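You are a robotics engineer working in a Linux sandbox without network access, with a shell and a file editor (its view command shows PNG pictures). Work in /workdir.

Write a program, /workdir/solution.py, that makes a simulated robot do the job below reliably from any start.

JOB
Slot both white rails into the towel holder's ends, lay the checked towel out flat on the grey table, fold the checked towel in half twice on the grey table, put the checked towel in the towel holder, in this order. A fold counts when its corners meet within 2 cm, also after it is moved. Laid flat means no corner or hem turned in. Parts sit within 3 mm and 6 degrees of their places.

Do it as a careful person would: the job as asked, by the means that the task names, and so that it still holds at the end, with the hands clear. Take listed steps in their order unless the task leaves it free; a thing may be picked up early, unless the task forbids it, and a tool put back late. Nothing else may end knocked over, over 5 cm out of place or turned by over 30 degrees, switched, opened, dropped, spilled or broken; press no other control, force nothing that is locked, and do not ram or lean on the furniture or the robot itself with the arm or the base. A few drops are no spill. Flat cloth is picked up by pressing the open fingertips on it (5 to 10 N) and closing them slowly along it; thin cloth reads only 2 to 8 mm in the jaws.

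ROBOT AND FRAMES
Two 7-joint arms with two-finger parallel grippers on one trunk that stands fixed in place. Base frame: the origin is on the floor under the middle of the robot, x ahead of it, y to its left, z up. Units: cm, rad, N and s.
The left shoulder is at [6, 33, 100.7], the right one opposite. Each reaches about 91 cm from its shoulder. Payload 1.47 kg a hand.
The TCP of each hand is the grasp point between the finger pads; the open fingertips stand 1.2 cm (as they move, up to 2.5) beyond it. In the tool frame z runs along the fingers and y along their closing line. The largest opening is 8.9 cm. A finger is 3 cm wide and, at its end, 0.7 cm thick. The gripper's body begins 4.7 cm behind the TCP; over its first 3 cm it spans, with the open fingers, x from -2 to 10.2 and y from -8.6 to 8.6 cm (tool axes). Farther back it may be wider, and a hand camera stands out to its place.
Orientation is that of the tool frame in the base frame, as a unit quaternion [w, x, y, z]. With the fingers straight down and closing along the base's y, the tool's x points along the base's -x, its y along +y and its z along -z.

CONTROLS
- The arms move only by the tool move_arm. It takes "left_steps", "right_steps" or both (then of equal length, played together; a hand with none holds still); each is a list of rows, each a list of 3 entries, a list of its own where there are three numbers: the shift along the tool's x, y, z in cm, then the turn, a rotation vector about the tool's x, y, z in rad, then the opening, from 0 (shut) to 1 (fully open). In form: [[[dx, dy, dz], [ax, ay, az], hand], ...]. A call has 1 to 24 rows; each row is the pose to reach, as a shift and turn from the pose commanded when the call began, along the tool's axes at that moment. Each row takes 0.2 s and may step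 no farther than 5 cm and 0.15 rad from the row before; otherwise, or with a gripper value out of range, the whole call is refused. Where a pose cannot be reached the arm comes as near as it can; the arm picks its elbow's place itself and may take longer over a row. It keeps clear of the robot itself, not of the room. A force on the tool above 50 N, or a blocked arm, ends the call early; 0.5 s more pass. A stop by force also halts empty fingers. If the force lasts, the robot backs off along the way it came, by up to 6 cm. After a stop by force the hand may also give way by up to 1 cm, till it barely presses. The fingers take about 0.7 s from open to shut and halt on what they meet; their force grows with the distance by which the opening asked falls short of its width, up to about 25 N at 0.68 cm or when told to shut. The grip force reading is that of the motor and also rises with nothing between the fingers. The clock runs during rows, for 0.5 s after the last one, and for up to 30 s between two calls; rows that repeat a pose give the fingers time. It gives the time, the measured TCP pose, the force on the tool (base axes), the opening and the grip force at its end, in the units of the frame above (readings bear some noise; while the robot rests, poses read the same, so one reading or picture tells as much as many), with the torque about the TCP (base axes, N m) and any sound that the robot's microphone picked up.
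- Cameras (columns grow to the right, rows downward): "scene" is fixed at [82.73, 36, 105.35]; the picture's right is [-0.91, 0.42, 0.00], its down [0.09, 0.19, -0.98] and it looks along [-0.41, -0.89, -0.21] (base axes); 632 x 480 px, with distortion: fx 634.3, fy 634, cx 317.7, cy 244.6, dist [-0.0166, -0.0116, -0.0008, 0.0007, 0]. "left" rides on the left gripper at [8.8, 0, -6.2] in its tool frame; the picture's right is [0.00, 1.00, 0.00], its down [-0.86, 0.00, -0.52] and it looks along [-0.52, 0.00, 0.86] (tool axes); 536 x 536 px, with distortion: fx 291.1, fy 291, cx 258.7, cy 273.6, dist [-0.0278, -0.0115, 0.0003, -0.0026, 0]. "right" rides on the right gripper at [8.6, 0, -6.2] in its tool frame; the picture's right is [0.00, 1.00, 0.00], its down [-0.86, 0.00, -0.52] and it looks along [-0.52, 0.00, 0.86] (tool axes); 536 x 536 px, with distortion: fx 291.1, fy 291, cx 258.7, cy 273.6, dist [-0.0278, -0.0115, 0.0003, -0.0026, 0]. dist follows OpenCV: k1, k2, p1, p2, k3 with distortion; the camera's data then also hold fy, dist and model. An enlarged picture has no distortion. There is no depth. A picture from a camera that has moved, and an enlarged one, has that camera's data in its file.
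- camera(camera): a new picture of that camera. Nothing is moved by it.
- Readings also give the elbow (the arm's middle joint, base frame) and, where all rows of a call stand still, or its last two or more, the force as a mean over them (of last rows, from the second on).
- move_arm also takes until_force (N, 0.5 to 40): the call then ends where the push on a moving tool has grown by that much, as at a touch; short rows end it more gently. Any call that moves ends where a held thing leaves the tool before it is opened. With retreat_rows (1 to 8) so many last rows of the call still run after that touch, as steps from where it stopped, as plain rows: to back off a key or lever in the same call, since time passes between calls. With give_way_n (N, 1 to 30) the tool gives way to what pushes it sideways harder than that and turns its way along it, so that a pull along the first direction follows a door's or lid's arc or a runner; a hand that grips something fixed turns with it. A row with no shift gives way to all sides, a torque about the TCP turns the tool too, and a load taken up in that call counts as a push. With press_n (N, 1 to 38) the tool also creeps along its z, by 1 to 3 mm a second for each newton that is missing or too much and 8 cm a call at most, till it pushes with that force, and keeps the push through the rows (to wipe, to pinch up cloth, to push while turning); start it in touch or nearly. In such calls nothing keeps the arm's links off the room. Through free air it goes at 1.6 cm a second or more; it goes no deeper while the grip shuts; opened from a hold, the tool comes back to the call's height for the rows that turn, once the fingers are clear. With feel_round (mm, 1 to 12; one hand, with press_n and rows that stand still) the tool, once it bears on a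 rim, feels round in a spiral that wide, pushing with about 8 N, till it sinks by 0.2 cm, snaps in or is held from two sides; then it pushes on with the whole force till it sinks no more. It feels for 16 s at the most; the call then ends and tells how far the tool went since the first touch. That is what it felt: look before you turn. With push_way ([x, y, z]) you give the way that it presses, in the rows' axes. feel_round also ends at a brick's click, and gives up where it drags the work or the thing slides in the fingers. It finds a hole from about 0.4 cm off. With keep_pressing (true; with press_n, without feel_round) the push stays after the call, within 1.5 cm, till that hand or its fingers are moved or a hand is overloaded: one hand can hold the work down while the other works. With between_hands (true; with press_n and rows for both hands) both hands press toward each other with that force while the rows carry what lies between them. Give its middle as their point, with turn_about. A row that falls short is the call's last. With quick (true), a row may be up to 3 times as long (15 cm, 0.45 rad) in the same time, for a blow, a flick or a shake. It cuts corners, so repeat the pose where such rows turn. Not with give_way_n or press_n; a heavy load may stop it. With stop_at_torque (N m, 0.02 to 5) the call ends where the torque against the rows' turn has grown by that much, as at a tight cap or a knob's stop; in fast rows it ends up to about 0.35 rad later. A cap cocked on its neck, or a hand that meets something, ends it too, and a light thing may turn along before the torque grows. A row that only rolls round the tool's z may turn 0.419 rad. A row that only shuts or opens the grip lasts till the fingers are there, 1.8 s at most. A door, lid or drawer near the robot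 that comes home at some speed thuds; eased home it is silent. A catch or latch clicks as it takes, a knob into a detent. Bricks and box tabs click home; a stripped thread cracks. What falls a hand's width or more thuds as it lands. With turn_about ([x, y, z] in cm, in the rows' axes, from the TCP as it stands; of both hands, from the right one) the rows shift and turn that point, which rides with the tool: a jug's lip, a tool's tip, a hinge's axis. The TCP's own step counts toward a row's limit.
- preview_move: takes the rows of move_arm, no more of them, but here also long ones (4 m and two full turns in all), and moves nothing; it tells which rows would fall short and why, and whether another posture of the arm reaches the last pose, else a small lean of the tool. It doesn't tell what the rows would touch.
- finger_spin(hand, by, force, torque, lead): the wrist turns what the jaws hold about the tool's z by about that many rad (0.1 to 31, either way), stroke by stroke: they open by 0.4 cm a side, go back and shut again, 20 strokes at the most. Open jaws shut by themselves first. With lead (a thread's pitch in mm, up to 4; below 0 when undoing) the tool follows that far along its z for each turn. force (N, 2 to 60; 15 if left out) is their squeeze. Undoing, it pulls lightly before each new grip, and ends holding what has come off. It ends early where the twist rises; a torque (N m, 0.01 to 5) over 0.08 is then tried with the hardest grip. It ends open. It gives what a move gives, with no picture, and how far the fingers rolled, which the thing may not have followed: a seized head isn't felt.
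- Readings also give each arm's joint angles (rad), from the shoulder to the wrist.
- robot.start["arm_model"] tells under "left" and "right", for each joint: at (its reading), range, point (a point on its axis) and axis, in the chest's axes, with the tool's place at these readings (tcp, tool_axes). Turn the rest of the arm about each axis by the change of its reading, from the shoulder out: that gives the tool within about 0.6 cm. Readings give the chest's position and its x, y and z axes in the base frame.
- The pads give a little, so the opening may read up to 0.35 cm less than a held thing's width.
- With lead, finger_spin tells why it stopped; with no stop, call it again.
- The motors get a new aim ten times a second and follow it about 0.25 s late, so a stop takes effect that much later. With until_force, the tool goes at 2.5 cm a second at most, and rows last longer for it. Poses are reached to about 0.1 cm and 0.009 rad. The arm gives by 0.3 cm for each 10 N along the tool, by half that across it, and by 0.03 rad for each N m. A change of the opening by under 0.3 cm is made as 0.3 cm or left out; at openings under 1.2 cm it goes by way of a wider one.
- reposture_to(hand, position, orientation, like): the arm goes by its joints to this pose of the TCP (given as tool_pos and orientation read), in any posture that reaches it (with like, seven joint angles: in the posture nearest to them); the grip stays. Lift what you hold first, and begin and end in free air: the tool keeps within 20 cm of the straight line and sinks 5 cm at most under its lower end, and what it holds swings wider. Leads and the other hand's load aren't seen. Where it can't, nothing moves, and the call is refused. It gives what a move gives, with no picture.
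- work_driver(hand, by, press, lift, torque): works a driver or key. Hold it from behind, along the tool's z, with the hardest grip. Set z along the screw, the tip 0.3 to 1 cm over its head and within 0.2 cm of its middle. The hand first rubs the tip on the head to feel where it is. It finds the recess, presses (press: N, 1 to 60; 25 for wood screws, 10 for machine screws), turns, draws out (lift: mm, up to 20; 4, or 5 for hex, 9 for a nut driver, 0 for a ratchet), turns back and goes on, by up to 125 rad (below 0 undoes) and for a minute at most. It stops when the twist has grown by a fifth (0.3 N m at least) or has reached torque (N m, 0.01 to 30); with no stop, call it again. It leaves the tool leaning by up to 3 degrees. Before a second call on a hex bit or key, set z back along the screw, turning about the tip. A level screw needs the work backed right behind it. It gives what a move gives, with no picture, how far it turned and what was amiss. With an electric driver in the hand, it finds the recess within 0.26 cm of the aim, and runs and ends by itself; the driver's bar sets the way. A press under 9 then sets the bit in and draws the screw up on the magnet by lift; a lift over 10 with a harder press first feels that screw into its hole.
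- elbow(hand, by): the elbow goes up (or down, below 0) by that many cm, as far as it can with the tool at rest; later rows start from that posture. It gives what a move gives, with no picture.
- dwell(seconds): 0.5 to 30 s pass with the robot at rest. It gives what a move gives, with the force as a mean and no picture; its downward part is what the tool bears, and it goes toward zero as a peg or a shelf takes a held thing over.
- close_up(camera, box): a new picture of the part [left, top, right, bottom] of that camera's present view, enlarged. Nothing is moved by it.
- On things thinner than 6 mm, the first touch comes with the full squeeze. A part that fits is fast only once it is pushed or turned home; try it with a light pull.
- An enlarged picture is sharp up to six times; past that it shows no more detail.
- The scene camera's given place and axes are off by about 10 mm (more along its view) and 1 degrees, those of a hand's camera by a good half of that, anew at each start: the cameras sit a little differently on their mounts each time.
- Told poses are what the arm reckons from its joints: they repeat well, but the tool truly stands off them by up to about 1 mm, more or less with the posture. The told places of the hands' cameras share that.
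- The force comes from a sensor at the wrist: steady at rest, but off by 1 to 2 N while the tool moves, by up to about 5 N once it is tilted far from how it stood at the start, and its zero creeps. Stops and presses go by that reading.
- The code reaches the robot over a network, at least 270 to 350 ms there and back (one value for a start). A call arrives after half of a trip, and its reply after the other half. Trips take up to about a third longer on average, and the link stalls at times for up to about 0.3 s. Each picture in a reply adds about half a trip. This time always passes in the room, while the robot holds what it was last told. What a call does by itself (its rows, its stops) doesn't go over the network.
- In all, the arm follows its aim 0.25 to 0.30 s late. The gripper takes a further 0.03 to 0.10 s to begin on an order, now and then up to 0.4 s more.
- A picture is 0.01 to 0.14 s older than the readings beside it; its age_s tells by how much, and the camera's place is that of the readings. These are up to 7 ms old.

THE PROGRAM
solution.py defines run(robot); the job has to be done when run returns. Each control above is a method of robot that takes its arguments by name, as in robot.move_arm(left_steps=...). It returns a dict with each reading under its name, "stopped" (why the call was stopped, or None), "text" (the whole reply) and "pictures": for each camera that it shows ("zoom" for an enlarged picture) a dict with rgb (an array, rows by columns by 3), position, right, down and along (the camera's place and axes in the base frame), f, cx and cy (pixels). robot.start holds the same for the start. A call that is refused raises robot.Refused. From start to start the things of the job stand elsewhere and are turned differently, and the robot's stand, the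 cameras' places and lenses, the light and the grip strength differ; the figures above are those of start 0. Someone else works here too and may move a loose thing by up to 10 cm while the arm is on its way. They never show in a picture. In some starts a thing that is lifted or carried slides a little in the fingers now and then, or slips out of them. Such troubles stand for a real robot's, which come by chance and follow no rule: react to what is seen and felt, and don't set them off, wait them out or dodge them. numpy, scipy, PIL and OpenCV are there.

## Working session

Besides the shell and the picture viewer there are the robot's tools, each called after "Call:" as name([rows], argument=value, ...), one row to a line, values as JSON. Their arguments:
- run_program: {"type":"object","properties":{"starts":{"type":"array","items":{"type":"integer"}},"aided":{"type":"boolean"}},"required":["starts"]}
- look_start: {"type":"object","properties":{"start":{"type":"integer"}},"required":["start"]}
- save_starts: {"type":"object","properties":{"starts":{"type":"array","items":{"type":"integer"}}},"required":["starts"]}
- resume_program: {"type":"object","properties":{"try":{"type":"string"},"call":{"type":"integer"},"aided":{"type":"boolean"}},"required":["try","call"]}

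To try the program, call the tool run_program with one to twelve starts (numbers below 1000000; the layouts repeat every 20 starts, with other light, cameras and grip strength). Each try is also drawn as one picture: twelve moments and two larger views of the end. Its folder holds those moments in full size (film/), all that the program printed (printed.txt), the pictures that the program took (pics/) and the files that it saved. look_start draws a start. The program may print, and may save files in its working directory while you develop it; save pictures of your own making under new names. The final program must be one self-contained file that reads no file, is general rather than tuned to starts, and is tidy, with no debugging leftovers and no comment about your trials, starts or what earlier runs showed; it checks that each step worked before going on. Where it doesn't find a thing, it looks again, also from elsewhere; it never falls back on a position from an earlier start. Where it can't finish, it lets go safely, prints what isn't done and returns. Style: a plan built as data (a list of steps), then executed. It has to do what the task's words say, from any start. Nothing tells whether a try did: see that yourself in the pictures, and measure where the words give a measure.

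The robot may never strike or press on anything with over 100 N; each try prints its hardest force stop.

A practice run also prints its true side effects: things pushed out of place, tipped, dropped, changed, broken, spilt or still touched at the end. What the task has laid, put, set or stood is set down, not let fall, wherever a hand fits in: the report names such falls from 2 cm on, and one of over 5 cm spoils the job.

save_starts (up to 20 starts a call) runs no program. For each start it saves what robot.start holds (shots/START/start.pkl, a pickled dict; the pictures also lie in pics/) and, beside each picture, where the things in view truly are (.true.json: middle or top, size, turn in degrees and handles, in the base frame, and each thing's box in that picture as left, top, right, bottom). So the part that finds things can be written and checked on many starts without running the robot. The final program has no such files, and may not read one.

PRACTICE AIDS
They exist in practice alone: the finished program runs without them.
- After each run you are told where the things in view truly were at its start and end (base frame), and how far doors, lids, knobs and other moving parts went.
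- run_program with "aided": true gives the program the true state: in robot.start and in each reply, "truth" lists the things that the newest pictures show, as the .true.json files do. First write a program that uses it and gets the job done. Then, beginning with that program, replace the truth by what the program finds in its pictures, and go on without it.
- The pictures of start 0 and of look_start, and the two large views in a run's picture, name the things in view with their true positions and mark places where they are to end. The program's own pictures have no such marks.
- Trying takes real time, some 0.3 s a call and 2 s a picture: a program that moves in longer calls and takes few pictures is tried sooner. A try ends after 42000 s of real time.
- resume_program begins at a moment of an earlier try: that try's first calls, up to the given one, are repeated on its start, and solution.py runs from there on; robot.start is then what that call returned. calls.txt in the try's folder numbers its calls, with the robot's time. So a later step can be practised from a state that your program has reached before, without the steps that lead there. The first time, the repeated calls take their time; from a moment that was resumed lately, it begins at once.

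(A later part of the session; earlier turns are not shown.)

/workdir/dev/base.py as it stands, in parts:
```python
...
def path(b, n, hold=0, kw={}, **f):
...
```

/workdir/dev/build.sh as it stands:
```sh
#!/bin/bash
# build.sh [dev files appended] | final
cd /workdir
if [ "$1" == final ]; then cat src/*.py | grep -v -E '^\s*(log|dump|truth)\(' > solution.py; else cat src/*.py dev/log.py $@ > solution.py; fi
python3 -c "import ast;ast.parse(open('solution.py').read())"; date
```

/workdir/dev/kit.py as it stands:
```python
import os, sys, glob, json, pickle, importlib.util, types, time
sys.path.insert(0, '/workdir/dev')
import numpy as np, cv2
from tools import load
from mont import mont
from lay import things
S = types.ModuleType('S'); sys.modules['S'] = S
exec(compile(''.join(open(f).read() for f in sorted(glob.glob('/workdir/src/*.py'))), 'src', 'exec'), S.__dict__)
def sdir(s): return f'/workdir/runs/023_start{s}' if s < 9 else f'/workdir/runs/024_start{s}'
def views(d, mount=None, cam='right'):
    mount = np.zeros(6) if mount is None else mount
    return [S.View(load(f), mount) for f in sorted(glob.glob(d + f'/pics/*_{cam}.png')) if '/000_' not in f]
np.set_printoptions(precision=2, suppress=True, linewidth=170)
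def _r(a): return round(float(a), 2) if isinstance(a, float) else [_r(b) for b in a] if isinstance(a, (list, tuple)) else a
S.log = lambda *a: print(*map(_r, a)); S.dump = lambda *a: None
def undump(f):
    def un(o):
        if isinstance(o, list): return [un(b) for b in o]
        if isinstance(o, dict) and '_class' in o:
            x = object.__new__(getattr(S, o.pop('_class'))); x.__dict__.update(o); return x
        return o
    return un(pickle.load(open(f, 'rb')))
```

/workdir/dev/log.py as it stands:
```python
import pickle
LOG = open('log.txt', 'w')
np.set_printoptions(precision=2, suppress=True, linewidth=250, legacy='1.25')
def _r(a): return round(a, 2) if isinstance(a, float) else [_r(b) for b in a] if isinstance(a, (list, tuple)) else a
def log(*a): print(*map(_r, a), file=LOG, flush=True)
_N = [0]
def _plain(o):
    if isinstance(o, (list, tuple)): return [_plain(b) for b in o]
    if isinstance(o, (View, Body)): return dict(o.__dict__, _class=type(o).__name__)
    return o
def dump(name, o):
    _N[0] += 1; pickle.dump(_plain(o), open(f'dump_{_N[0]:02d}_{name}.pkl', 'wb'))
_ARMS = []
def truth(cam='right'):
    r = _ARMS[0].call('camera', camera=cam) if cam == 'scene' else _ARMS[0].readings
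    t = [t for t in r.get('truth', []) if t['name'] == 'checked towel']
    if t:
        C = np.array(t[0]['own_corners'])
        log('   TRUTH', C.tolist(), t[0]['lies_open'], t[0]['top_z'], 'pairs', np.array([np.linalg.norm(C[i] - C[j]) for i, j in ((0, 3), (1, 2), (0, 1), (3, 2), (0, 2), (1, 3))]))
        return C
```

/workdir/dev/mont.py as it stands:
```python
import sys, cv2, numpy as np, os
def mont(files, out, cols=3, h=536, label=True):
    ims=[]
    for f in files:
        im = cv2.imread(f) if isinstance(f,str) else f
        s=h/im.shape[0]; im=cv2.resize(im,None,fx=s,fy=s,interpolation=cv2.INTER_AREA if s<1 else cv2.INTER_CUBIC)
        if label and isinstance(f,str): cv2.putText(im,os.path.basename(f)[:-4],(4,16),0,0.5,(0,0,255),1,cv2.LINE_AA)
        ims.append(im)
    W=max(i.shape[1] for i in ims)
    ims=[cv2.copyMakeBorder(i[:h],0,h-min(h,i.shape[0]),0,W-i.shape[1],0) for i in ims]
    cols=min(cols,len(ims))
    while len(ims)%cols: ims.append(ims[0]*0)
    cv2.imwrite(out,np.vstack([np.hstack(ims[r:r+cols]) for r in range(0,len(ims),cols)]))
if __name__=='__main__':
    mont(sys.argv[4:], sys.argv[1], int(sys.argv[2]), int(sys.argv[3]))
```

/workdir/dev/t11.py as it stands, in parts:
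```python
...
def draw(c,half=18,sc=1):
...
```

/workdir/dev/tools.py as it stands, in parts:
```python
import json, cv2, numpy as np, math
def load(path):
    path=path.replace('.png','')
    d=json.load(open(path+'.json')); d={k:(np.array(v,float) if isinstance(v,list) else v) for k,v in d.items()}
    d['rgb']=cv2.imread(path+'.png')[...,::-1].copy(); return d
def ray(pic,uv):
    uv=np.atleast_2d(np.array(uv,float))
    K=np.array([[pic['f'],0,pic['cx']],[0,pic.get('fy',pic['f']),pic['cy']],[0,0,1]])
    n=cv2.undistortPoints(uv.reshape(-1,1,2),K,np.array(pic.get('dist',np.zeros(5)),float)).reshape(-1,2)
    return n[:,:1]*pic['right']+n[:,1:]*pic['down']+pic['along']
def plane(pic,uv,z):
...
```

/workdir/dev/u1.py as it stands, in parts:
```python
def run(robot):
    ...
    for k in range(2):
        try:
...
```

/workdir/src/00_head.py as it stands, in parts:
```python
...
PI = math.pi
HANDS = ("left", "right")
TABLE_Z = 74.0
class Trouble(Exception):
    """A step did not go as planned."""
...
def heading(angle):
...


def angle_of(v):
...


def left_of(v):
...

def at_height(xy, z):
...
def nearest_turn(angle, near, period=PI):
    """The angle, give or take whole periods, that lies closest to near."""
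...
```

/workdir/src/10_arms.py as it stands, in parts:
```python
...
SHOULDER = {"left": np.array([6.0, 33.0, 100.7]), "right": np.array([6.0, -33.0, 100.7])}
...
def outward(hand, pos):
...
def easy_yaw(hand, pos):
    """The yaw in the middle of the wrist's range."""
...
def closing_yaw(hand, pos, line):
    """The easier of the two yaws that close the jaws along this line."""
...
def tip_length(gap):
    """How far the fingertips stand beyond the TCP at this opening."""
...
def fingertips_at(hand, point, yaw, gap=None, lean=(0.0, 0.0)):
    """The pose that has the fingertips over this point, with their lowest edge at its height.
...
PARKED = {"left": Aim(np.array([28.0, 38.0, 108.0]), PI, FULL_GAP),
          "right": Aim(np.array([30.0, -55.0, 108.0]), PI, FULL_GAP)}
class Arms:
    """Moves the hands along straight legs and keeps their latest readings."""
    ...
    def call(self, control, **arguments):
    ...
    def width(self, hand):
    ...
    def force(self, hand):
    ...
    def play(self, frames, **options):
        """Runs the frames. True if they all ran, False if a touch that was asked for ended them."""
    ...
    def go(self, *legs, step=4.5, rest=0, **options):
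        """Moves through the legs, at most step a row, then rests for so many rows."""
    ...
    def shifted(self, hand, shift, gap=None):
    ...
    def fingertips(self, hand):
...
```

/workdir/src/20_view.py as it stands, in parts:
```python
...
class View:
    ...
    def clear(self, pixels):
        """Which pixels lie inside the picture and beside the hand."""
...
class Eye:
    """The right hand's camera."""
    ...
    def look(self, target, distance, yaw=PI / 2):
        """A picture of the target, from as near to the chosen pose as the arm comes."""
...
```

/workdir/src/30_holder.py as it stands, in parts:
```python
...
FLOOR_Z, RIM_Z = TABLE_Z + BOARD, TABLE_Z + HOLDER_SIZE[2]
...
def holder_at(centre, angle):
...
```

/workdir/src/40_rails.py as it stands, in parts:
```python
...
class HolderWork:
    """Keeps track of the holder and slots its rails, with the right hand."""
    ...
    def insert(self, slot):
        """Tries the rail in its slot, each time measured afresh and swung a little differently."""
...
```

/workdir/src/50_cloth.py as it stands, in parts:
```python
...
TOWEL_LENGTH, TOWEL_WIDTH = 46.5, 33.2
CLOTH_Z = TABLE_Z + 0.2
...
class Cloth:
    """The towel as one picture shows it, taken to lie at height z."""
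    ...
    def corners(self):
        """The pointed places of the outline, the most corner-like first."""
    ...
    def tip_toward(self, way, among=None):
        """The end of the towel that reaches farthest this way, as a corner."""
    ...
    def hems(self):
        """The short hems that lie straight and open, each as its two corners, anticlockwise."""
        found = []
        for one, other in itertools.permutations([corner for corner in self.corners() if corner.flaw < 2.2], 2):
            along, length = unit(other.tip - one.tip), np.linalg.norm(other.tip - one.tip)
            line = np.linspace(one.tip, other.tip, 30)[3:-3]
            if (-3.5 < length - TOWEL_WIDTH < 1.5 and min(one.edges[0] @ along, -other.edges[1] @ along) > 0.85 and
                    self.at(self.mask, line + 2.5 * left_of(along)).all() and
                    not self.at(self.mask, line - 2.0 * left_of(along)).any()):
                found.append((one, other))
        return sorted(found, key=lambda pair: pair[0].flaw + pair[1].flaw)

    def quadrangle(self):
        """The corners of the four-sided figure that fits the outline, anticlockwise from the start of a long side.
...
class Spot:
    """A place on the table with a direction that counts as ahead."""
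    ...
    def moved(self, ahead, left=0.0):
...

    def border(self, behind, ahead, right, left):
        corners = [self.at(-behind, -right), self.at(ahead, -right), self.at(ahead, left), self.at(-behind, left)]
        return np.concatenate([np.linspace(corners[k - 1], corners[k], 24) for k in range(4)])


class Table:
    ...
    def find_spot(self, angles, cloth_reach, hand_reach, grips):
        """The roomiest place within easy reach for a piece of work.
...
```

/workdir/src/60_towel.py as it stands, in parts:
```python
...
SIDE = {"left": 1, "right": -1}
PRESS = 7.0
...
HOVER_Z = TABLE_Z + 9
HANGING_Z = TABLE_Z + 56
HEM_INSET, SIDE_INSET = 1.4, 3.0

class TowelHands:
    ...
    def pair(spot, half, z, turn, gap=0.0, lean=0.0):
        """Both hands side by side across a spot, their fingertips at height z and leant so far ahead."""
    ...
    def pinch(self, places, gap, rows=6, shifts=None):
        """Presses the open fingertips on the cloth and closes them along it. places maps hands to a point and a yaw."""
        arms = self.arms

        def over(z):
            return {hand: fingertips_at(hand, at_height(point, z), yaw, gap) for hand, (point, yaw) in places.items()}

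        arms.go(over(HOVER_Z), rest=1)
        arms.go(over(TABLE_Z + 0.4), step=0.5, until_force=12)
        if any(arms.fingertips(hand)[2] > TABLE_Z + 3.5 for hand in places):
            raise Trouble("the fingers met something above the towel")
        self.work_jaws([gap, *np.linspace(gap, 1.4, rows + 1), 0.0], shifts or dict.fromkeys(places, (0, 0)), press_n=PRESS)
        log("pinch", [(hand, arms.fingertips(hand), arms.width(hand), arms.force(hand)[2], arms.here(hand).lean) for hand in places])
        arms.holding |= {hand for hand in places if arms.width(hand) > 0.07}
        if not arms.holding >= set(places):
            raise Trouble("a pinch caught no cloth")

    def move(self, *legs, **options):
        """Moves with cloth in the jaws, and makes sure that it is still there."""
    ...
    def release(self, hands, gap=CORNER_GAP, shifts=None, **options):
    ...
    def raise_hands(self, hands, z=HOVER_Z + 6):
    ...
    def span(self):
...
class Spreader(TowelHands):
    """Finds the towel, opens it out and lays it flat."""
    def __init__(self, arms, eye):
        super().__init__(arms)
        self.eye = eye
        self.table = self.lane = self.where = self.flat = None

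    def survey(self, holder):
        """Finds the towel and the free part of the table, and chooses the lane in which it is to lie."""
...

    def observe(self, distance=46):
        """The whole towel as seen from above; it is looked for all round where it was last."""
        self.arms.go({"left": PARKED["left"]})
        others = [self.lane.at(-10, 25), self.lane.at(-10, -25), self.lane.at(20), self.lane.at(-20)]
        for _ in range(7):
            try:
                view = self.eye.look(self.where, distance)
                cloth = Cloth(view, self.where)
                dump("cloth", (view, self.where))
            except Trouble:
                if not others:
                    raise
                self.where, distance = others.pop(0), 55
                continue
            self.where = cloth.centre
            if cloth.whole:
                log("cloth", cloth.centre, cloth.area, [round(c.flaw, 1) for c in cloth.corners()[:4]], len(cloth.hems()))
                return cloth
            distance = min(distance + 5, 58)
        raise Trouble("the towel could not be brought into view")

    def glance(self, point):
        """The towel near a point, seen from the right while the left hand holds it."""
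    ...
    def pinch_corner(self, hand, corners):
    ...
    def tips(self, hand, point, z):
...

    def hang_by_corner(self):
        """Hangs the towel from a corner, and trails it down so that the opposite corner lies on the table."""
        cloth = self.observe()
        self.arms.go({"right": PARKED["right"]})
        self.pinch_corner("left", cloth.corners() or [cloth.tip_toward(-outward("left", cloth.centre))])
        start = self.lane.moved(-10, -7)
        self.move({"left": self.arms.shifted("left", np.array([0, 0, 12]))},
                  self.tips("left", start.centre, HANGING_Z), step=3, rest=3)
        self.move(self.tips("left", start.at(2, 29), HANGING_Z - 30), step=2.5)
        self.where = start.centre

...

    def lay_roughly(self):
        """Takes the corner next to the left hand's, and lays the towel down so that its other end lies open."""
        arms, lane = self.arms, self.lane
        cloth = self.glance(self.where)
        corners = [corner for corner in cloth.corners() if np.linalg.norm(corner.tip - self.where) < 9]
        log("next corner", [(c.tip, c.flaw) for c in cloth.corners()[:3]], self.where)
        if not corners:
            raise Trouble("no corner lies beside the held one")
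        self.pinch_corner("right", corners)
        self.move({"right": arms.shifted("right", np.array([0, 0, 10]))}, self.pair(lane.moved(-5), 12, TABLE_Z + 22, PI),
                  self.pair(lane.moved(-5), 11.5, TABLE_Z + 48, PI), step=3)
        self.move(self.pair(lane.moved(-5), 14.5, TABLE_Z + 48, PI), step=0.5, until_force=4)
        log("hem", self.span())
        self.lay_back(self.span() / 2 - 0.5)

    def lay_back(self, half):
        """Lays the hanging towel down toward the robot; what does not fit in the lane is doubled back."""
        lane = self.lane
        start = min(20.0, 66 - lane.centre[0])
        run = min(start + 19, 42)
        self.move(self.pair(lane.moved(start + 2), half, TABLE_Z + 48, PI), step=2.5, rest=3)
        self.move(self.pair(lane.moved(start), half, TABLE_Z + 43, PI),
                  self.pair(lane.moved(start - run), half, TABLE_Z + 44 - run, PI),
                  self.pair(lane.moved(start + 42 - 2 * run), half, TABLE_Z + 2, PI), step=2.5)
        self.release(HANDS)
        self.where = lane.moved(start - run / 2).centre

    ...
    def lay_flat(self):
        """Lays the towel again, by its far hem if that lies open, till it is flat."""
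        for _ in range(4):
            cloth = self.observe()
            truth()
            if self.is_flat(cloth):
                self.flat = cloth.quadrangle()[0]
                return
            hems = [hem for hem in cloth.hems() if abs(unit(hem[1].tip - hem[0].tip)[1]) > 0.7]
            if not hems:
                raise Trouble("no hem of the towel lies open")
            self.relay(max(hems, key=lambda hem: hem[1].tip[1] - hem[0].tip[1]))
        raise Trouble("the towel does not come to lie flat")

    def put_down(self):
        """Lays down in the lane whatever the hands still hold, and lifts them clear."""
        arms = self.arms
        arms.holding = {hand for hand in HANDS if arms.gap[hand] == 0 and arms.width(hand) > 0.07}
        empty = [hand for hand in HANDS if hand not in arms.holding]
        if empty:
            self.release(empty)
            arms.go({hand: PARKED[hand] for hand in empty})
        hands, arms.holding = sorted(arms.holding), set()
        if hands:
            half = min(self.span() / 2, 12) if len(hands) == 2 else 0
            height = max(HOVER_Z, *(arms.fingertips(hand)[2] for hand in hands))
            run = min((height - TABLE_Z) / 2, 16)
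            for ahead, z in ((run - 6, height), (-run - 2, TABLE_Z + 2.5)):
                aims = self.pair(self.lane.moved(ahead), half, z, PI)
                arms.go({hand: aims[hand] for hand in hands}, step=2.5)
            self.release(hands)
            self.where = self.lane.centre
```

Call:
run_program(starts=[4,8,13,2], aided=true)

```text
start 4: the program ran to its end; ended at 201 s after 69 calls; force stops 0; side effects: none; picture: runs/034_start4/film.png
truly, at the start (base frame, cm): towel holder middle [43.1, -46.6, 76.5], turned 74.0 degrees; white rail middle [42.1, -50.1, 76.9], turned 164.0 degrees; white rail middle [44.1, -43.1, 76.9], turned 164.0 degrees; checked towel middle [46.0, -5.1, 76.3], its own corners [[36.2, -6.8, 74.1], [42.9, -14.6, 74.9], [59.2, 3.3, 74.1], [40.2, -8.6, 78.7]], 18% lying open; grey table top [58.5, -18.0, 74.0], turned 90.0 degrees; towel holder top [43.1, -46.6, 74.8], turned 74.0 degrees; teal t-shirt middle [60.6, -76.8, 77.6], its own corners (two of the hem, then the upper outer ends) [[62.0, -85.0, 74.6], [60.2, -78.1, 74.5], [71.0, -72.1, 74.5], [53.2, -82.5, 74.5]], the middle of its top edge [63.1, -69.0, 75.0], 19% lying open
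truly, at the end (base frame, cm): towel holder middle [43.1, -46.6, 76.5], turned 74.0 degrees; white rail middle [42.1, -50.1, 76.9], turned 164.0 degrees; white rail middle [44.1, -43.1, 76.9], turned 164.0 degrees; checked towel middle [48.4, 0.0, 74.1], its own corners [[71.9, -16.3, 74.1], [72.3, 15.1, 74.1], [25.4, 17.1, 74.1], [24.6, -16.4, 74.1]], 98% lying open; grey table top [58.5, -18.0, 74.0], turned 90.0 degrees

start 8: the program ran to its end; ended at 300 s after 95 calls; force stops 0; side effects: none; picture: runs/034_start8/film.png
truly, at the start (base frame, cm): towel holder middle [55.4, -29.6, 76.5], turned -128.0 degrees; white rail middle [57.6, -26.7, 76.9], turned -38.0 degrees; white rail middle [53.2, -32.4, 76.9], turned -38.0 degrees; checked towel middle [61.0, -0.1, 76.3], its own corners [[51.2, -1.8, 74.1], [57.9, -9.6, 74.9], [74.2, 8.3, 74.1], [55.2, -3.6, 78.7]], 18% lying open; grey table top [73.5, -13.0, 74.0], turned 90.0 degrees; towel holder top [55.4, -29.6, 74.8], turned -128.0 degrees
truly, at the end (base frame, cm): towel holder middle [55.4, -29.6, 76.5], turned -128.0 degrees; white rail middle [57.6, -26.7, 76.9], turned -38.0 degrees; white rail middle [53.2, -32.4, 76.9], turned -38.0 degrees; checked towel middle [66.8, 3.0, 76.0], its own corners [[74.4, 7.8, 74.1], [72.2, -8.0, 75.5], [51.5, 14.5, 74.1], [75.9, 7.3, 75.0]], 20% lying open; grey table top [73.5, -13.0, 74.0], turned 90.0 degrees; towel holder top [55.4, -29.6, 74.8], turned -128.0 degrees

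start 13: the program ran to its end; ended at 204 s after 71 calls; force stops 0; side effects: none; picture: runs/034_start13/film.png
truly, at the start (base frame, cm): towel holder middle [47.0, -60.3, 76.5], turned 171.0 degrees; white rail middle [50.6, -60.9, 76.9], turned -99.0 degrees; white rail middle [43.5, -59.7, 76.9], turned -99.0 degrees; checked towel middle [46.0, -25.1, 76.3], its own corners [[36.2, -26.8, 74.1], [42.9, -34.6, 74.9], [59.2, -16.7, 74.1], [40.2, -28.6, 78.7]], 18% lying open; grey table top [58.5, -38.0, 74.0], turned 90.0 degrees; laundry tub middle [54.3, 8.7, 78.2], turned -79.0 degrees
truly, at the end (base frame, cm): towel holder middle [47.0, -60.3, 76.5], turned 171.0 degrees; white rail middle [50.6, -60.9, 76.9], turned -99.0 degrees; white rail middle [43.5, -59.7, 76.9], turned -99.0 degrees; checked towel middle [54.8, -23.6, 74.2], its own corners [[75.5, -43.2, 74.2], [80.5, -12.8, 74.1], [34.8, -3.1, 74.1], [28.9, -35.8, 74.1]], 98% lying open; grey table top [58.5, -38.0, 74.0], turned 90.0 degrees

start 2: the program ran to its end; ended at 234 s after 82 calls; force stops 0; side effects: none; picture: runs/034_start2/film.png
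truly, at the start (base frame, cm): towel holder middle [44.4, -49.7, 76.5], turned 161.0 degrees; white rail middle [47.8, -50.8, 76.9], turned -109.0 degrees; white rail middle [40.9, -48.6, 76.9], turned -109.0 degrees; checked towel middle [51.0, -15.1, 76.3], its own corners [[41.2, -16.8, 74.1], [47.9, -24.6, 74.9], [64.2, -6.7, 74.1], [45.2, -18.6, 78.7]], 18% lying open; grey table top [63.5, -28.0, 74.0], turned 90.0 degrees; towel holder top [44.4, -49.7, 74.8], turned 161.0 degrees; laundry tub middle [73.4, 18.7, 78.2], turned -100.0 degrees
truly, at the end (base frame, cm): towel holder middle [44.4, -49.7, 76.5], turned 161.0 degrees; white rail middle [47.8, -50.8, 76.9], turned -109.0 degrees; white rail middle [40.9, -48.6, 76.9], turned -109.0 degrees; checked towel middle [45.7, -10.4, 75.3], its own corners [[48.1, -3.4, 77.1], [53.1, -4.2, 74.3], [34.0, -22.2, 74.3], [55.0, -22.1, 75.2]], 31% lying open; grey table top [63.5, -28.0, 74.0], turned 90.0 degrees; towel holder top [44.4, -49.7, 74.8], turned 161.0 degrees; laundry tub middle [73.4, 18.7, 78.2], turned -100.0 degrees
```

```bash
cd /workdir
cd runs; for s in 4 2 8; do echo == $s; grep -v "spotted\|  moved" 034_start$s/log.txt | sed 's/array//g' | tr -s ' ' | cut -c1-210; done
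```

```text
== 4
calibrated [ 0.01 -0.01 0.01 -0.11 0.29 -0.85] [0.98, 0.92, 0.85] [ 43.07 -46.47 74. ] -16.07
spot [49. -0.47] 0.0 6.5 4.27
cloth [47.37 -5.29] 290.3 [0.8, 1.8, 1.8, 1.9] 0
pinch [['left', ([56.78, 0.94, 74.15]), 0.36, 6.8, ([-0., -0.])]]
 TRUTH [[37.8, -10.1, 74.2], [46.2, 10.8, 74.1], [39.8, 22.4, 98.6], [40.7, 26.2, 74.1]] 0.25 101.6 pairs [36.42 27.85 22.53 24.81 40.69 16.35]
tip [37.86 -9.57] [39. -7.47]
pinch [['right', ([38.81, -6.76, 74.12]), 0.36, 7.5, ([0., 0.])]]
diagonal 50.78 [ 0.2 -2.7 -0.3] [ 0. 3.2 -0.5]
 TRUTH [[30.7, -12.4, 75.1], [51.5, -8.6, 74.1], [34.7, 25.5, 82.6], [55.0, 9.9, 74.2]] 0.4 85.6 pairs [32.99 38.95 21.17 26.94 38.84 18.83]
next corner [[([51.49, -8.68]), 0.38], [([55.1 , 10.01]), 0.39]] [53. 6.52]
pinch [['right', ([52.27, 11.36, 74.09]), 0.24, 7.6, ([0.01, 0.01])]]
hem 25.55
cloth [46.99 -1.31] 1161.36 [0.5, 0.6, 0.9, 2.1] 3
 TRUTH [[63.7, -18.6, 74.1], [65.3, 14.2, 74.1], [38.7, 14.8, 74.3], [37.4, -14.0, 74.2]] 0.73 77.1 pairs [26.7 26.61 32.84 28.83 41.72 39.67]
flat? [33.61 33.21 36.2 32.93] 0.57 0.75 [[ 65.5 14.32]
 [ 31.96 16.39]
 [ 27.26 -16.49]
 [ 63.4 -18.55]]
pinch [['left', ([63.94, 9.16, 74.14]), 0.24, 6.4, ([-0., -0.])], ['right', ([ 62.85, -13.62, 74.14]), 0.24, 6.6, ([ 0.01, -0. ])]]
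cloth [48.17 0.01] 1546.95 [0.2, 0.5, 1.1, 1.5] 2
 TRUTH [[71.9, -16.3, 74.1], [72.3, 15.1, 74.1], [25.4, 17.1, 74.1], [24.6, -16.4, 74.1]] 0.98 75.3 pairs [47.3 46.94 31.4 33.51 57.25 57.16]
flat? [46.89 33.74 47.22 31.63] 0.59 1.0 [[ 72.22 15.42]
 [ 25.37 17.31]
 [ 24.45 -16.42]
 [ 71.67 -16.2 ]]
FLAT 200.2
== 2
calibrated [ 0. -0.01 -0.01 -0.49 -0.28 -0.14] [0.97, 1.0, 0.93] [ 44.38 -49.74 74. ] 71.4
spot [ 55. -11.74] -12.0 4.03 2.5
cloth [ 52.28 -15.55] 292.49 [0.8, 1.8, 2.0, 2.0] 0
pinch [['left', ([61.82, -9.35, 74.13]), 0.26, 7.2, ([ 0., -0.])]]
 TRUTH [[51.0, -7.3, 74.1], [42.8, -4.6, 75.1], [50.4, 12.9, 98.6], [51.3, 12.3, 74.1]] 0.2 101.3 pairs [19.6 30.27 8.69 24.52 31.76 18.94]
tip [ 51.38 -12.7 ] [ 43.76 -16.51]
pinch [['right', ([51.45, -9.79, 74.18]), 0.82, 5.6, ([ 0., -0.])]]
diagonal 45.88 [-0.1 -3.4 0. ] [0.3 3.5 0.2]
 TRUTH [[39.4, -20.7, 75.7], [51.0, -21.0, 74.1], [45.8, 14.8, 82.9], [59.2, -6.3, 74.1]] 0.35 85.3 pairs [24.53 37.23 11.71 26.5 36.78 16.83]
next corner [[([ 51.77, -22.39]), 1.46], [([ 36.85, -15.3 ]), 4.26]] [59.86 -8.13]
TROUBLE Trouble('no corner lies beside the held one') 115.3
cloth [ 47.37 -11.91] 398.78 [0.9, 1.2, 1.3, 1.4] 0
pinch [['left', ([ 38.94, -25.1 , 74.2 ]), 0.53, 6.5, ([ 0., -0.])]]
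 TRUTH [[47.7, 13.3, 98.3], [53.9, 8.6, 87.9], [38.0, -4.5, 74.1], [44.8, -0.2, 74.1]] 0.2 102.4 pairs [27.86 24.8 12.99 8.05 31.57 18.73]
tip [43.74 -6.13] [ 43.76 -16.51]
pinch [['right', ([44.33, -3.27, 74.06]), 0.43, 7.3, ([0. , 0.01])]]
diagonal 40.38 [ 0.2 -3.9 0.2] [-0.3 3.9 -0.2]
 TRUTH [[41.6, 8.2, 75.0], [48.8, 4.9, 75.5], [34.0, -22.1, 74.3], [55.0, -22.1, 75.2]] 0.39 86.5 pairs [33.13 30.81 7.94 21.02 31.25 27.7 ]
next corner [[([ 56.35, -22.2 ]), 1.22]] [ 59.29 -10.82]
TROUBLE Trouble('no corner lies beside the held one') 216.8
== 8
calibrated [-0.01 0.01 -0.01 -0.18 0.09 -0.14] [0.98, 0.87, 0.95] [ 55.46 -29.53 74. ] -37.54
spot [66. 4.47] -24.0 3.35 1.41
cloth [62.64 -0.11] 289.51 [0.7, 1.7, 1.9, 2.1] 0
pinch [['left', ([73.82, 4.83, 74.33]), 0.53, 6.9, ([0.09, 0.01])]]
 TRUTH [[58.3, 15.4, 74.1], [59.9, 11.0, 74.1], [68.7, 27.6, 98.1], [66.2, 26.8, 74.1]] 0.17 101.6 pairs [13.87 30.48 4.68 24.14 28.86 17.01]
tip [53.86 10.94] [54.02 2.14]
pinch [['right', ([55.28, 13.64, 74.45]), 1.36, 7.4, ([0.01, 0.01])]]
diagonal 39.34 [-1.1 -3.7 -0.3] [ 1. 3.1 -0.5]
 TRUTH [[46.8, -3.0, 77.7], [46.1, -4.8, 75.2], [63.0, 27.4, 82.1], [61.8, 6.5, 74.2]] 0.26 85.6 pairs [18.1 37.01 3.16 22.38 34.73 19.37]
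next corner [[([61.86, 6.54]), 0.35]] [70.17 4. ]
pinch [['right', ([60.59, 9.5 , 74.17]), 0.36, 7.1, ([0.01, 0. ])]]
hem 24.1
cloth [58.73 7.9 ] 819.65 [0.8, 2.1, 2.2, 2.2] 1
 TRUTH [[56.2, -7.9, 74.2], [67.8, 19.7, 74.1], [76.4, 16.7, 74.1], [64.3, -10.8, 74.1]] 0.52 77.1 pairs [ 8.6 9.11 29.94 30.04 31.83 30.7 ]
flat? [35.03 25.37 27.88 26.77] 1.31 0.53 [[53.18 28.45]
 [40.71 -4.29]
 [65.53 -9.54]
 [76.85 15.94]]
pinch [['left', ([52.94, 22.73, 74.3 ]), 0.43, 7.3, ([ 0.01, -0. ])], ['right', ([44.47, 0.48, 74.26]), 0.4, 6.3, ([0., 0.])]]
cloth [63.69 5.14] 703.8 [0.2, 0.5, 1.0, 2.0] 0
 TRUTH [[46.0, 3.4, 74.1], [68.3, 20.4, 75.3], [63.0, 24.0, 74.1], [50.0, -7.2, 74.1]] 0.44 78.9 pairs [11.33 6.52 28.07 33.8 26.71 33.14]
flat? [32.8 26.75 32.87 17.44] 5.82 0.46 [[ 64.41 23.5 ]
 [ 43.46 -1.74]
 [ 67.06 -14.32]
 [ 80.09 15.86]]
TROUBLE Trouble('no hem of the towel lies open') 211.4
cloth [63.59 5.18] 696.53 [0.3, 0.5, 1.0, 1.9] 0
pinch [['left', ([63.29, 20.52, 74.19]), 0.24, 8.0, ([ 0.01, -0. ])]]
 TRUTH [[62.7, 23.1, 74.8], [66.0, 27.1, 84.9], [66.2, 28.6, 98.5], [61.9, 22.5, 74.1]] 0.1 101.4 pairs [ 1.22 13.68 11.35 25.52 24.58 12.43]
tip [66.49 33.12] [54.02 2.14]
TROUBLE OutOfReach('right hand out of reach, approached as far as the arm can: row 8 (row 8: the arm is stretched; short by 0.4 cm and 0.017 rad)') 278.1
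```

```bash
cd /workdir; for s in 4 2 8; do grep "  moved" runs/034_start$s/log.txt | head -3 | sed 's/array//g' | tr -s ' '| cut -c1-150; done; ls runs/034_start2/film | head -14 | tr '\n' ' '; python3 - <<'E'
import sys; sys.path.insert(0,'dev')
from kit import *
fs=[]
for s in (4,2,8):
    P=sorted(glob.glob(f'runs/034_start{s}/pics/*scene.png')); P=[p for p in P if '/000_' not in p]
    R=[r for r in sorted(glob.glob(f'runs/034_start{s}/pics/*right.png')) if os.path.basename(r)>os.path.basename(P[0])]
    F=sorted(glob.glob(f'runs/034_start{s}/film/*'))
    fs+=[P[0],R[0],P[1],R[1]]
mont(fs,'tmp/m.png',4,330)
E
```

```text
 moved 63.5 [['left', ([ 38.85, -7.46, 129.71]), 0.24]]
 moved 67.8 [['left', ([41.1 , 21.46, 99.98]), 0.24]]
 moved 93.5 [['left', ([ 49.03, 18.52, 105.95]), 0.24], ['right', ([ 48.88, -19.43, 105.59]), 0.24]]
 moved 67.8 [['left', ([ 43.9 , -16.36, 130.25]), 0.26]]
 moved 72.1 [['left', ([ 51.77, 11.52, 100.08]), 0.26]]
 moved 96.0 [['left', ([ 58.98, 6.83, 105.82]), 0.26], ['right', ([ 50.92, -30.48, 105.63]), 0.36]]
 moved 77.5 [['left', ([ 53.93, 2.06, 130.03]), 0.24]]
 moved 82.0 [['left', ([ 67.74, 27.98, 100.05]), 0.24]]
 moved 105.2 [['left', ([ 73.69, 21.71, 106.31]), 0.29], ['right', ([ 58.28, -12.91, 105.6 ]), 1.27]]
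00_0s.png 01_16s.png 02_34s.png 03_62s.png 04_83s.png 05_96s.png 06_112s.png 07_127s.png 08_155s.png 09_182s.png 10_207s.png 11_234s.png 
```

View /workdir/tmp/m.png

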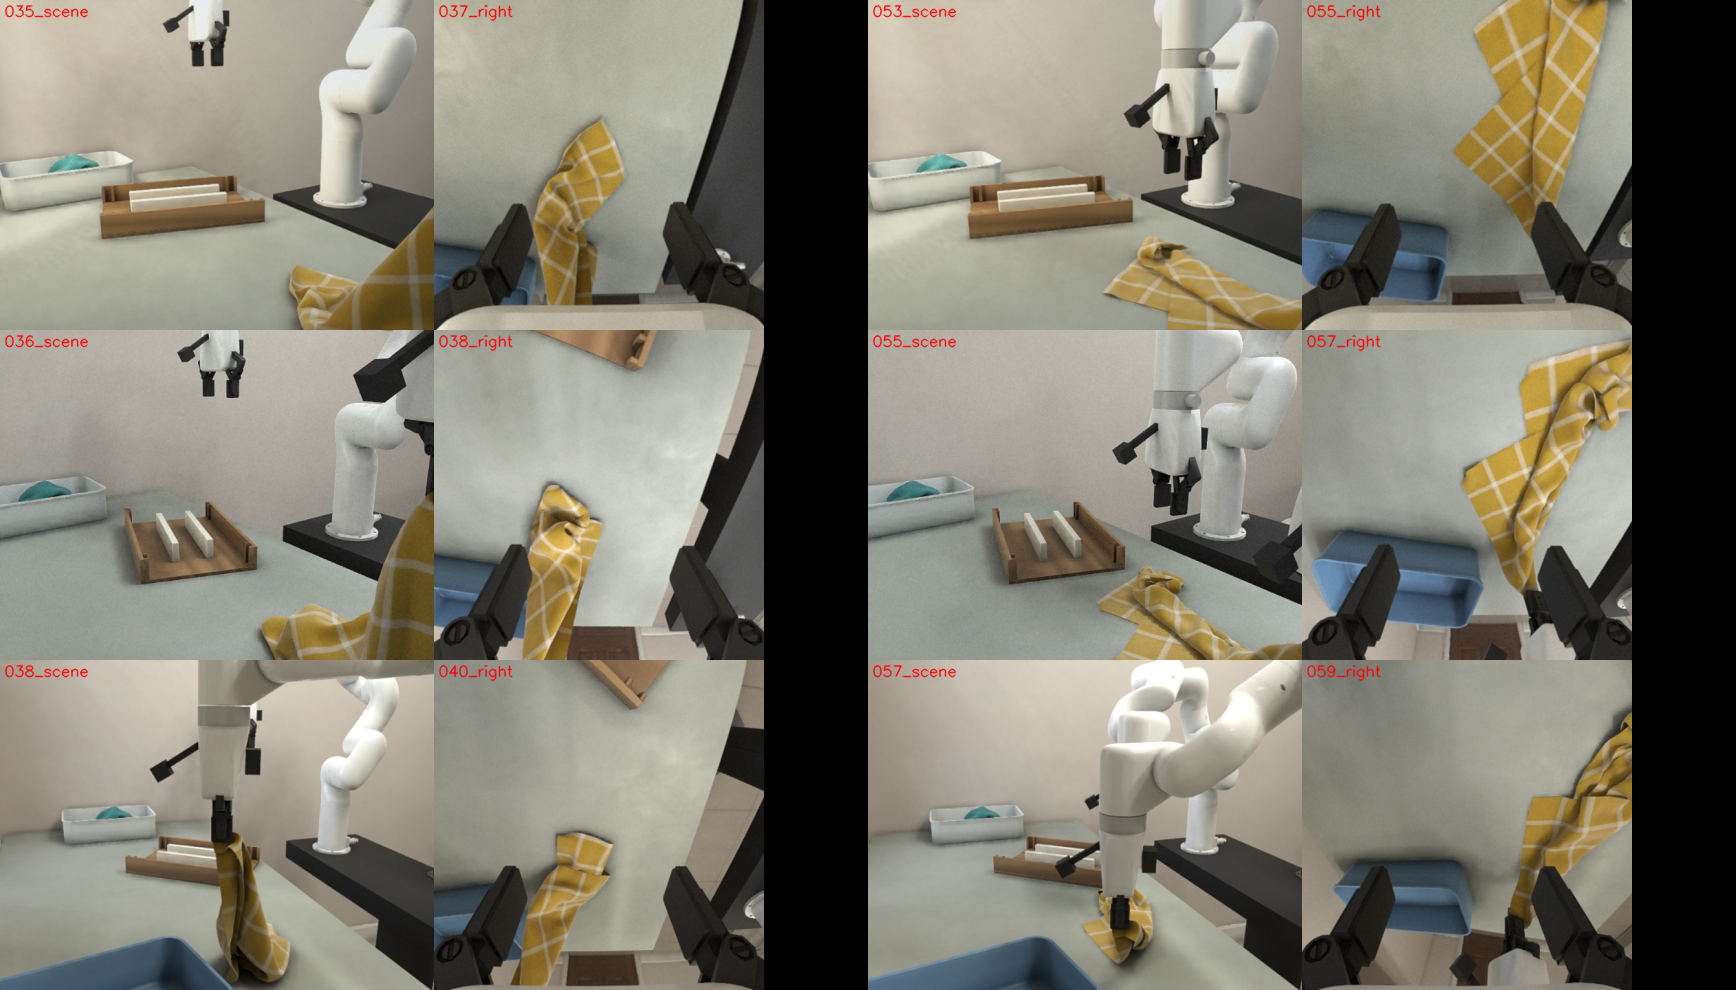

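```bash
cd /workdir; python3 - <<'E'
p='src/60_towel.py'; s=open(p).read()
s=s.replace("HANGING_Z = TABLE_Z + 56\n","CORNER_DROP = 54.0\n")
s=s.replace('''        arms.go(over(HOVER_Z), rest=1)
        arms.go(over(TABLE_Z + 0.4), step=0.5, until_force=12)
        if any(arms.fingertips(hand)[2] > TABLE_Z + 3.5 for hand in places):
            raise Trouble("the fingers met something above the towel")
''','''        arms.go(over(HOVER_Z), rest=1)
        arms.go(over(TABLE_Z + 0.4), step=1.2)
''')
a=s.index("    def hang_by_corner"); b=s.index("    def lay_roughly")
s=s[:a]+'''    def trail(self, hand):
        """Hangs the towel from this hand and lowers it, brushing its lowest corner along the table to lie open.

        Gives the line along which it then lies, from under the hand.
        """
        line = Spot(self.lane.at(-9, -3), self.lane.angle + 1.1)
        self.move(self.tips(hand, line.at(-13), TABLE_Z + CORNER_DROP + 2.5), step=3, rest=3)
        self.move(self.tips(hand, line.at(-11), TABLE_Z + CORNER_DROP), self.tips(hand, line.at(4), TABLE_Z + CORNER_DROP - 6),
                  self.tips(hand, line.at(26), TABLE_Z + 28), step=2.5)
        return line.moved(26)

    def hang_by_corner(self):
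        """Hangs the towel from a corner, and trails it down so that the opposite corner lies on the table."""
        cloth = self.observe()
        self.arms.go({"right": PARKED["right"]})
        self.pinch_corner("left", cloth.corners() or [cloth.tip_toward(-outward("left", cloth.centre))])
        self.move({"left": self.arms.shifted("left", np.array([0, 0, 12]))}, step=3)
        for _ in range(2):
            line = self.trail("left")
            self.tail = self.glance(line.at(-29)).tip_toward(-heading(line.angle))
            log("tail", self.tail.tip, line.at(-29), np.linalg.norm(self.tail.tip - line.centre))
            truth()
            if np.linalg.norm(self.tail.tip - line.centre) > CORNER_DROP - 28:
                return
            self.arms.go({"right": PARKED["right"]})
        raise Trouble("the towel does not hang to its full length")

    def stretch_diagonal(self):
        """Takes the opposite corner too, and stretches the towel so that the other two corners hang apart."""
        spot = self.lane
        self.pinch_corner("right", [self.tail])
        self.move({"right": self.arms.shifted("right", np.array([0, 0, 8]))}, self.pair(spot, 21, TABLE_Z + 32, PI), step=3)
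        self.move(self.pair(spot, 26, TABLE_Z + 32, PI), step=0.5, until_force=4)
        half = self.span() / 2 - 0.4
        log("diagonal", self.span(), self.arms.force("left"), self.arms.force("right"))
        self.move(self.pair(spot.moved(9), half, TABLE_Z + 30, PI), step=2, rest=3)
        self.move(self.pair(spot.moved(7), half, TABLE_Z + 27, PI), self.pair(spot.moved(-3), half, TABLE_Z + 22, PI),
                  self.pair(spot.moved(-14), half, TABLE_Z + 11, PI), step=2.5)
        self.move(self.tips("right", spot.at(-15, -11), TABLE_Z + 2), step=2.5)
        self.release(["right"])
        self.where = spot.at(4, half - 16)

'''+s[b:]
s=s.replace("self.table = self.lane = self.where = self.flat = None","self.table = self.lane = self.where = self.tail = None")
s=s.replace('''        corners = [corner for corner in cloth.corners() if np.linalg.norm(corner.tip - self.where) < 9]
''','''        corners = [corner for corner in cloth.corners() if np.linalg.norm(corner.tip - self.where) < 10]
        truth()
''')
s=s.replace('''        start = min(20.0, 66 - lane.centre[0])
''','''        start = max(ahead for ahead in range(-20, 21) if all(
            np.linalg.norm(lane.at(ahead, SIDE[hand] * half) - SHOULDER[hand][:2]) < 78 for hand in HANDS))
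''')
s=s.replace('''                self.flat = cloth.quadrangle()[0]
                return
''','''                return cloth.quadrangle()[0]
''')
a=s.index("    def put_down")
s=s[:a]+'''    def put_down(self):
        """Lays down in the lane whatever the hands still hold, and lifts them clear."""
        arms = self.arms
        hands = [hand for hand in HANDS if arms.gap[hand] == 0 and arms.width(hand) > 0.07]
        empty = [hand for hand in HANDS if hand not in hands]
        arms.holding.clear()
        if empty:
            self.release(empty)
            arms.go({hand: PARKED[hand] for hand in empty})
        if hands:
            height = max(arms.fingertips(hand)[2] for hand in hands) - TABLE_Z
            ahead, left = self.lane.locate(np.mean([arms.fingertips(hand) for hand in hands], axis=0))
            half = min(self.span() / 2, 12) if len(hands) == 2 else 0
            spot = self.lane.moved(np.clip(ahead - math.copysign(height, ahead), -16, 16), np.clip(left, half - 12, 12 - half))
            for z in (max(height / 3, 10), 2.5):
                aims = self.pair(spot, half, TABLE_Z + z, PI)
                arms.go({hand: aims[hand] for hand in hands}, step=2.5)
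            self.release(hands)
        self.where = self.lane.centre


'''
open(p,'w').write(s)
p='src/50_cloth.py'; s=open(p).read()
s=s.replace("corner.flaw < 2.2]","corner.flaw < 1.7]")
s=s.replace('''    def border(self''','''    def locate(self, point):
        """How far ahead and to the left a point lies."""
        offset = np.asarray(point)[:2] - self.centre
        return offset @ heading(self.angle), offset @ left_of(heading(self.angle))

    def border(self''')
open(p,'w').write(s)
E
cat > src/70_folds.py <<'E'
# ---------------------------------------------------------------- folding and stowing the towel

@dataclass
class Fold:
    """How a fold is made: the hands pinch the crease at both ends, lift it and lay it down toward the robot.

    turn is the hands' yaw against the way ahead, and bias moves the crease toward the flap that ends on top.
    """
    gap: float
    rows: int
    turn: float
    bias: float
    least_hold: float
    landing_angles: tuple
    hand_reach: tuple
    lean: float = 0.6
    end_height: float = 1.0
    inset: float = 1.8


FIRST_FOLD = Fold(5.0, 5, PI / 2, 0.4, 0.1, (40, 45, 50), (22, 21, 18, 20))
SECOND_FOLD = Fold(8.0, 1, 3 * PI / 2, 0.0, 0.3, (-45, -35, -25), (18, 9, 13, 21))
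SCOOP = {"depth": 5.5, "outside": 1.5, "tilt": 0.06, "side": 1, "lean": 0.0, "end_height": 2.5}


class Folder(TowelHands):
    """Folds the flat towel twice and carries it to the holder."""

    def __init__(self, arms, spreader):
        super().__init__(arms)
        self.spreader = spreader
        self.corners = self.landing = None

    def crease(self):
        """The line that halves the towel's long sides, as a spot, with half its length and the flaps' length."""
        ends = (self.corners[[0, 2]] + self.corners[[1, 3]]) / 2
        flap = np.linalg.norm(self.corners[[0, 2]] - self.corners[[1, 3]], axis=1).mean() / 2
        return Spot(ends.mean(0), nearest_turn(angle_of(ends[1] - ends[0]) - PI / 2, 0)), np.linalg.norm(ends[1] - ends[0]) / 2, flap

    def fold(self, fold):
        arms = self.arms
        crease, half, flap = self.crease()
        self.landing = self.spreader.table.find_spot(
            np.radians(fold.landing_angles), (flap / 2 + 1, flap / 2 + 4, half, half), fold.hand_reach,
            ((flap / 2, half), (flap / 2, -half)))
        crease, half, drop = crease.moved(fold.bias), half - fold.inset, flap - fold.gap / 2
        arms.go(self.pair(crease, half + 4, HOVER_Z + 12, fold.turn, fold.gap))
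        self.pinch({hand: (crease.at(0, SIDE[hand] * half), crease.angle + fold.turn) for hand in HANDS}, fold.gap, fold.rows)
        truth('scene')

        def at(spot, height, lean=0.0):
            return self.pair(spot, half, TABLE_Z + height, fold.turn, 0.0, lean)

        self.move(at(crease, drop + 6), step=2.5)
        if min(arms.width(hand) for hand in HANDS) < fold.least_hold:
            raise Trouble("a pinch has lost a layer of the towel")
        end = self.landing.moved(-drop / 2)
        start = end.moved(drop + 9)
        way = [Spot(crease.centre + share * (start.centre - crease.centre), crease.angle + share * (start.angle - crease.angle))
               for share in np.linspace(0, 1, 5)[1:]]
        self.move(*[at(spot, drop + 6) for spot in way], step=2, rest=3)
        truth('scene')
        self.move(at(end.moved(drop + 7), drop + 2), at(end.moved(drop - 3), drop - 3, fold.lean / 3),
                  at(end.moved(3), fold.end_height + 2, fold.lean), at(end, fold.end_height, fold.lean), step=2)
        truth('scene')
        self.withdraw(HANDS)
        self.spreader.where = self.landing.centre

    def withdraw(self, hands, gap=1.6):
        """Opens the jaws a little and draws the fingers back off the cloth."""
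        arms = self.arms
        arms.holding.clear()
        arms.go({hand: arms.shifted(hand, 0, gap) for hand in hands})
        arms.go({hand: arms.shifted(hand, -6 * arms.axes(hand)[:, 2]) for hand in hands}, step=1)
        self.raise_hands(hands)

    def check(self, length, width, z):
        cloth = self.spreader.observe(36, z)
        self.corners, stray = cloth.quadrangle()
        sides = np.linalg.norm(self.corners - np.roll(self.corners, -1, 0), axis=1)
        log("folded", sides, stray, self.corners)
        truth()

    def fold_once(self):
        self.fold(FIRST_FOLD)
        self.check(TOWEL_WIDTH, TOWEL_LENGTH / 2, TABLE_Z + 0.4)

    def fold_again(self):
        self.fold(SECOND_FOLD)
        self.check(TOWEL_LENGTH / 2, TOWEL_WIDTH / 2, TABLE_Z + 0.8)

    def scoop(self, edge):
        """Gathers all layers at an edge into the right hand: one finger pins them, the other comes in from outside."""
        arms, gap = self.arms, SCOOP["depth"] + SCOOP["outside"]
        inward = heading(edge.angle)
        yaw, point = closing_yaw("right", edge.centre, inward), edge.at(SCOOP["depth"] - gap / 2)
        for z, step in ((HOVER_Z, 4.5), (TABLE_Z + 0.7, 1.2)):
            arms.go({"right": fingertips_at("right", at_height(point, z), yaw, gap, SCOOP["tilt"] * inward)}, step=step, rest=1)
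        pos, axes = arms.pos("right"), arms.axes("right")
        arms.play([{"right": (pos, axes, gap)}] * 4, press_n=PRESS)
        pos, axes = arms.pos("right"), arms.axes("right")
        arms.play([{"right": (pos + at_height(inward * (gap - max(now, 0.8)) / 2, tip_length(now) - tip_length(gap)), axes, now)}
                   for now in [*np.linspace(gap, 1.4, 11)[1:], 0.0]], press_n=PRESS)
        log("scoop", arms.fingertips("right"), arms.width("right"))
        if arms.width("right") < 0.6:
            raise Trouble("the jaws did not catch all layers of the folded towel")
        arms.holding.add("right")
        return yaw - edge.angle

    def stow(self, holder):
        arms = self.arms
        ends = sorted((self.corners[[1, 3]] + self.corners[[2, 0]]) / 2, key=lambda end: -SCOOP["side"] * self.landing.locate(end)[1])
        edge, length = Spot(ends[0], angle_of(ends[1] - ends[0])), np.linalg.norm(ends[1] - ends[0])
        turn = self.scoop(edge)
        truth('scene')
        drop = length - SCOOP["depth"]

        def at(spot, z, lean=0.0):
            return {"right": fingertips_at("right", at_height(spot.centre, z), spot.angle + turn, 0.0, lean * heading(spot.angle))}

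        self.move(at(edge.moved(SCOOP["depth"] + 4), TABLE_Z + 9), at(edge.moved(length - 2), RIM_Z + drop + 4), step=2)
        truth('scene')
        angle = nearest_turn(holder.angle + turn, easy_yaw("right", holder.centre)) - turn
        end = Spot(holder.centre[:2], angle).moved(SCOOP["depth"] - length / 2)
        self.move(at(end.moved(drop + 8), RIM_Z + drop + 4), step=2.5, rest=3)
        truth('scene')
        self.move(at(end.moved(drop + 7), RIM_Z + drop - 1), at(end.moved(drop - 4), FLOOR_Z + drop - 2, SCOOP["lean"] / 3),
                  at(end.moved(3), FLOOR_Z + SCOOP["end_height"] + 2, SCOOP["lean"]), at(end, FLOOR_Z + SCOOP["end_height"], SCOOP["lean"]), step=2)
        truth('scene')
        self.withdraw(["right"], 2.5)


E
python3 - <<'E'
p='/workdir/src/60_towel.py'; s=open(p).read()
s=s.replace("def observe(self, distance=46):","def observe(self, distance=46, z=CLOTH_Z):").replace("cloth = Cloth(view, self.where)","cloth = Cloth(view, self.where, z)")
open(p,'w').write(s)
p='/workdir/dev/log.py'; s=open(p).read()
s=s[:s.index("_ARMS = []")]+'''_ARMS = []
def truth(cam='right'):
    r = _ARMS[0].call('camera', camera=cam) if cam == 'scene' else _ARMS[0].readings
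    t = [t for t in r.get('truth', []) if t['name'] == 'checked towel']
    if t:
        C = np.array(t[0]['own_corners'])
        log('   TRUTH', (C - [*C.mean(0)[:2], 74]).round(1).tolist(), C.mean(0)[:2], t[0]['lies_open'], t[0]['top_z'], 'pairs', np.array([np.linalg.norm(C[i] - C[j]) for i, j in ((0, 3), (1, 2), (0, 1), (3, 2), (0, 2), (1, 3))]).round(1))
        return C
def setup(robot, mount, hc, ha):
    arms = Arms(robot); _ARMS.append(arms); eye = Eye(arms); work = HolderWork(arms, eye); sp = Spreader(arms, eye)
    eye.mount = np.array(mount); work.holder = holder_at(hc, ha)
    return arms, eye, work, sp, Folder(arms, sp)
'''
open(p,'w').write(s)
import pickle,numpy as np
m,c,a=pickle.load(open('/workdir/runs/034_start4/cal.pkl','rb'))
open('/workdir/dev/cal4.py','w').write(f"CAL = ({np.round(m,4).tolist()}, {np.round(c[:2],2).tolist()}, {round(a,4)})\n")
E
cat > dev/f1.py <<'E'
def run(robot):
    arms, eye, work, sp, fo = setup(robot, *CAL)
    sp.survey(work.holder)
    fo.corners = sp.lay_flat()
    fo.fold_once(); log('CALLS fold1 done', arms.readings['t']); fo.fold_again(); log('fold2 done', arms.readings['t'])
    fo.stow(work.holder); eye.look(work.holder.centre, 34); truth()
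E
cat > dev/show.sh <<'E'
#!/bin/bash
# show.sh rundir [exclude-regex]
grep -v -E "spotted|guess|${2:-zzzz}" /workdir/runs/$1/log.txt | sed 's/array//g; s/[][()]//g; s/,//g' | tr -s ' ' | cut -c1-200
E
bash dev/build.sh dev/cal4.py dev/f1.py
```

```text
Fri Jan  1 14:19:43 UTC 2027
```

Call:
resume_program(try="034_start4", call=69, aided=true)

```text
start 4: the program ran to its end; ended at 323 s after 57 calls; force stops 0; side effects: none; picture: runs/035_start4/film.png
truly, at the start (base frame, cm): towel holder middle [43.1, -46.6, 76.5], turned 74.0 degrees; white rail middle [42.1, -50.1, 76.9], turned 164.0 degrees; white rail middle [44.1, -43.1, 76.9], turned 164.0 degrees; checked towel middle [46.0, -5.1, 76.3], its own corners [[36.2, -6.8, 74.1], [42.9, -14.6, 74.9], [59.2, 3.3, 74.1], [40.2, -8.6, 78.7]], 18% lying open; grey table top [58.5, -18.0, 74.0], turned 90.0 degrees; towel holder top [43.1, -46.6, 74.8], turned 74.0 degrees; teal t-shirt middle [60.6, -76.8, 77.6], its own corners (two of the hem, then the upper outer ends) [[62.0, -85.0, 74.6], [60.2, -78.1, 74.5], [71.0, -72.1, 74.5], [53.2, -82.5, 74.5]], the middle of its top edge [63.1, -69.0, 75.0], 19% lying open
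truly, at the end (base frame, cm): towel holder middle [43.1, -46.6, 76.5], turned 74.0 degrees; white rail middle [41.4, -52.8, 75.5], turned 163.0 degrees; white rail middle [44.9, -40.5, 75.5], turned 164.0 degrees; checked towel middle [43.0, -46.2, 76.2], its own corners [[52.5, -56.2, 77.3], [52.3, -55.3, 76.7], [50.7, -57.2, 76.3], [52.7, -56.0, 77.1]], 25% lying open; grey table top [58.5, -18.0, 74.0], turned 90.0 degrees; towel holder top [43.1, -46.6, 74.8], turned 74.0 degrees
```

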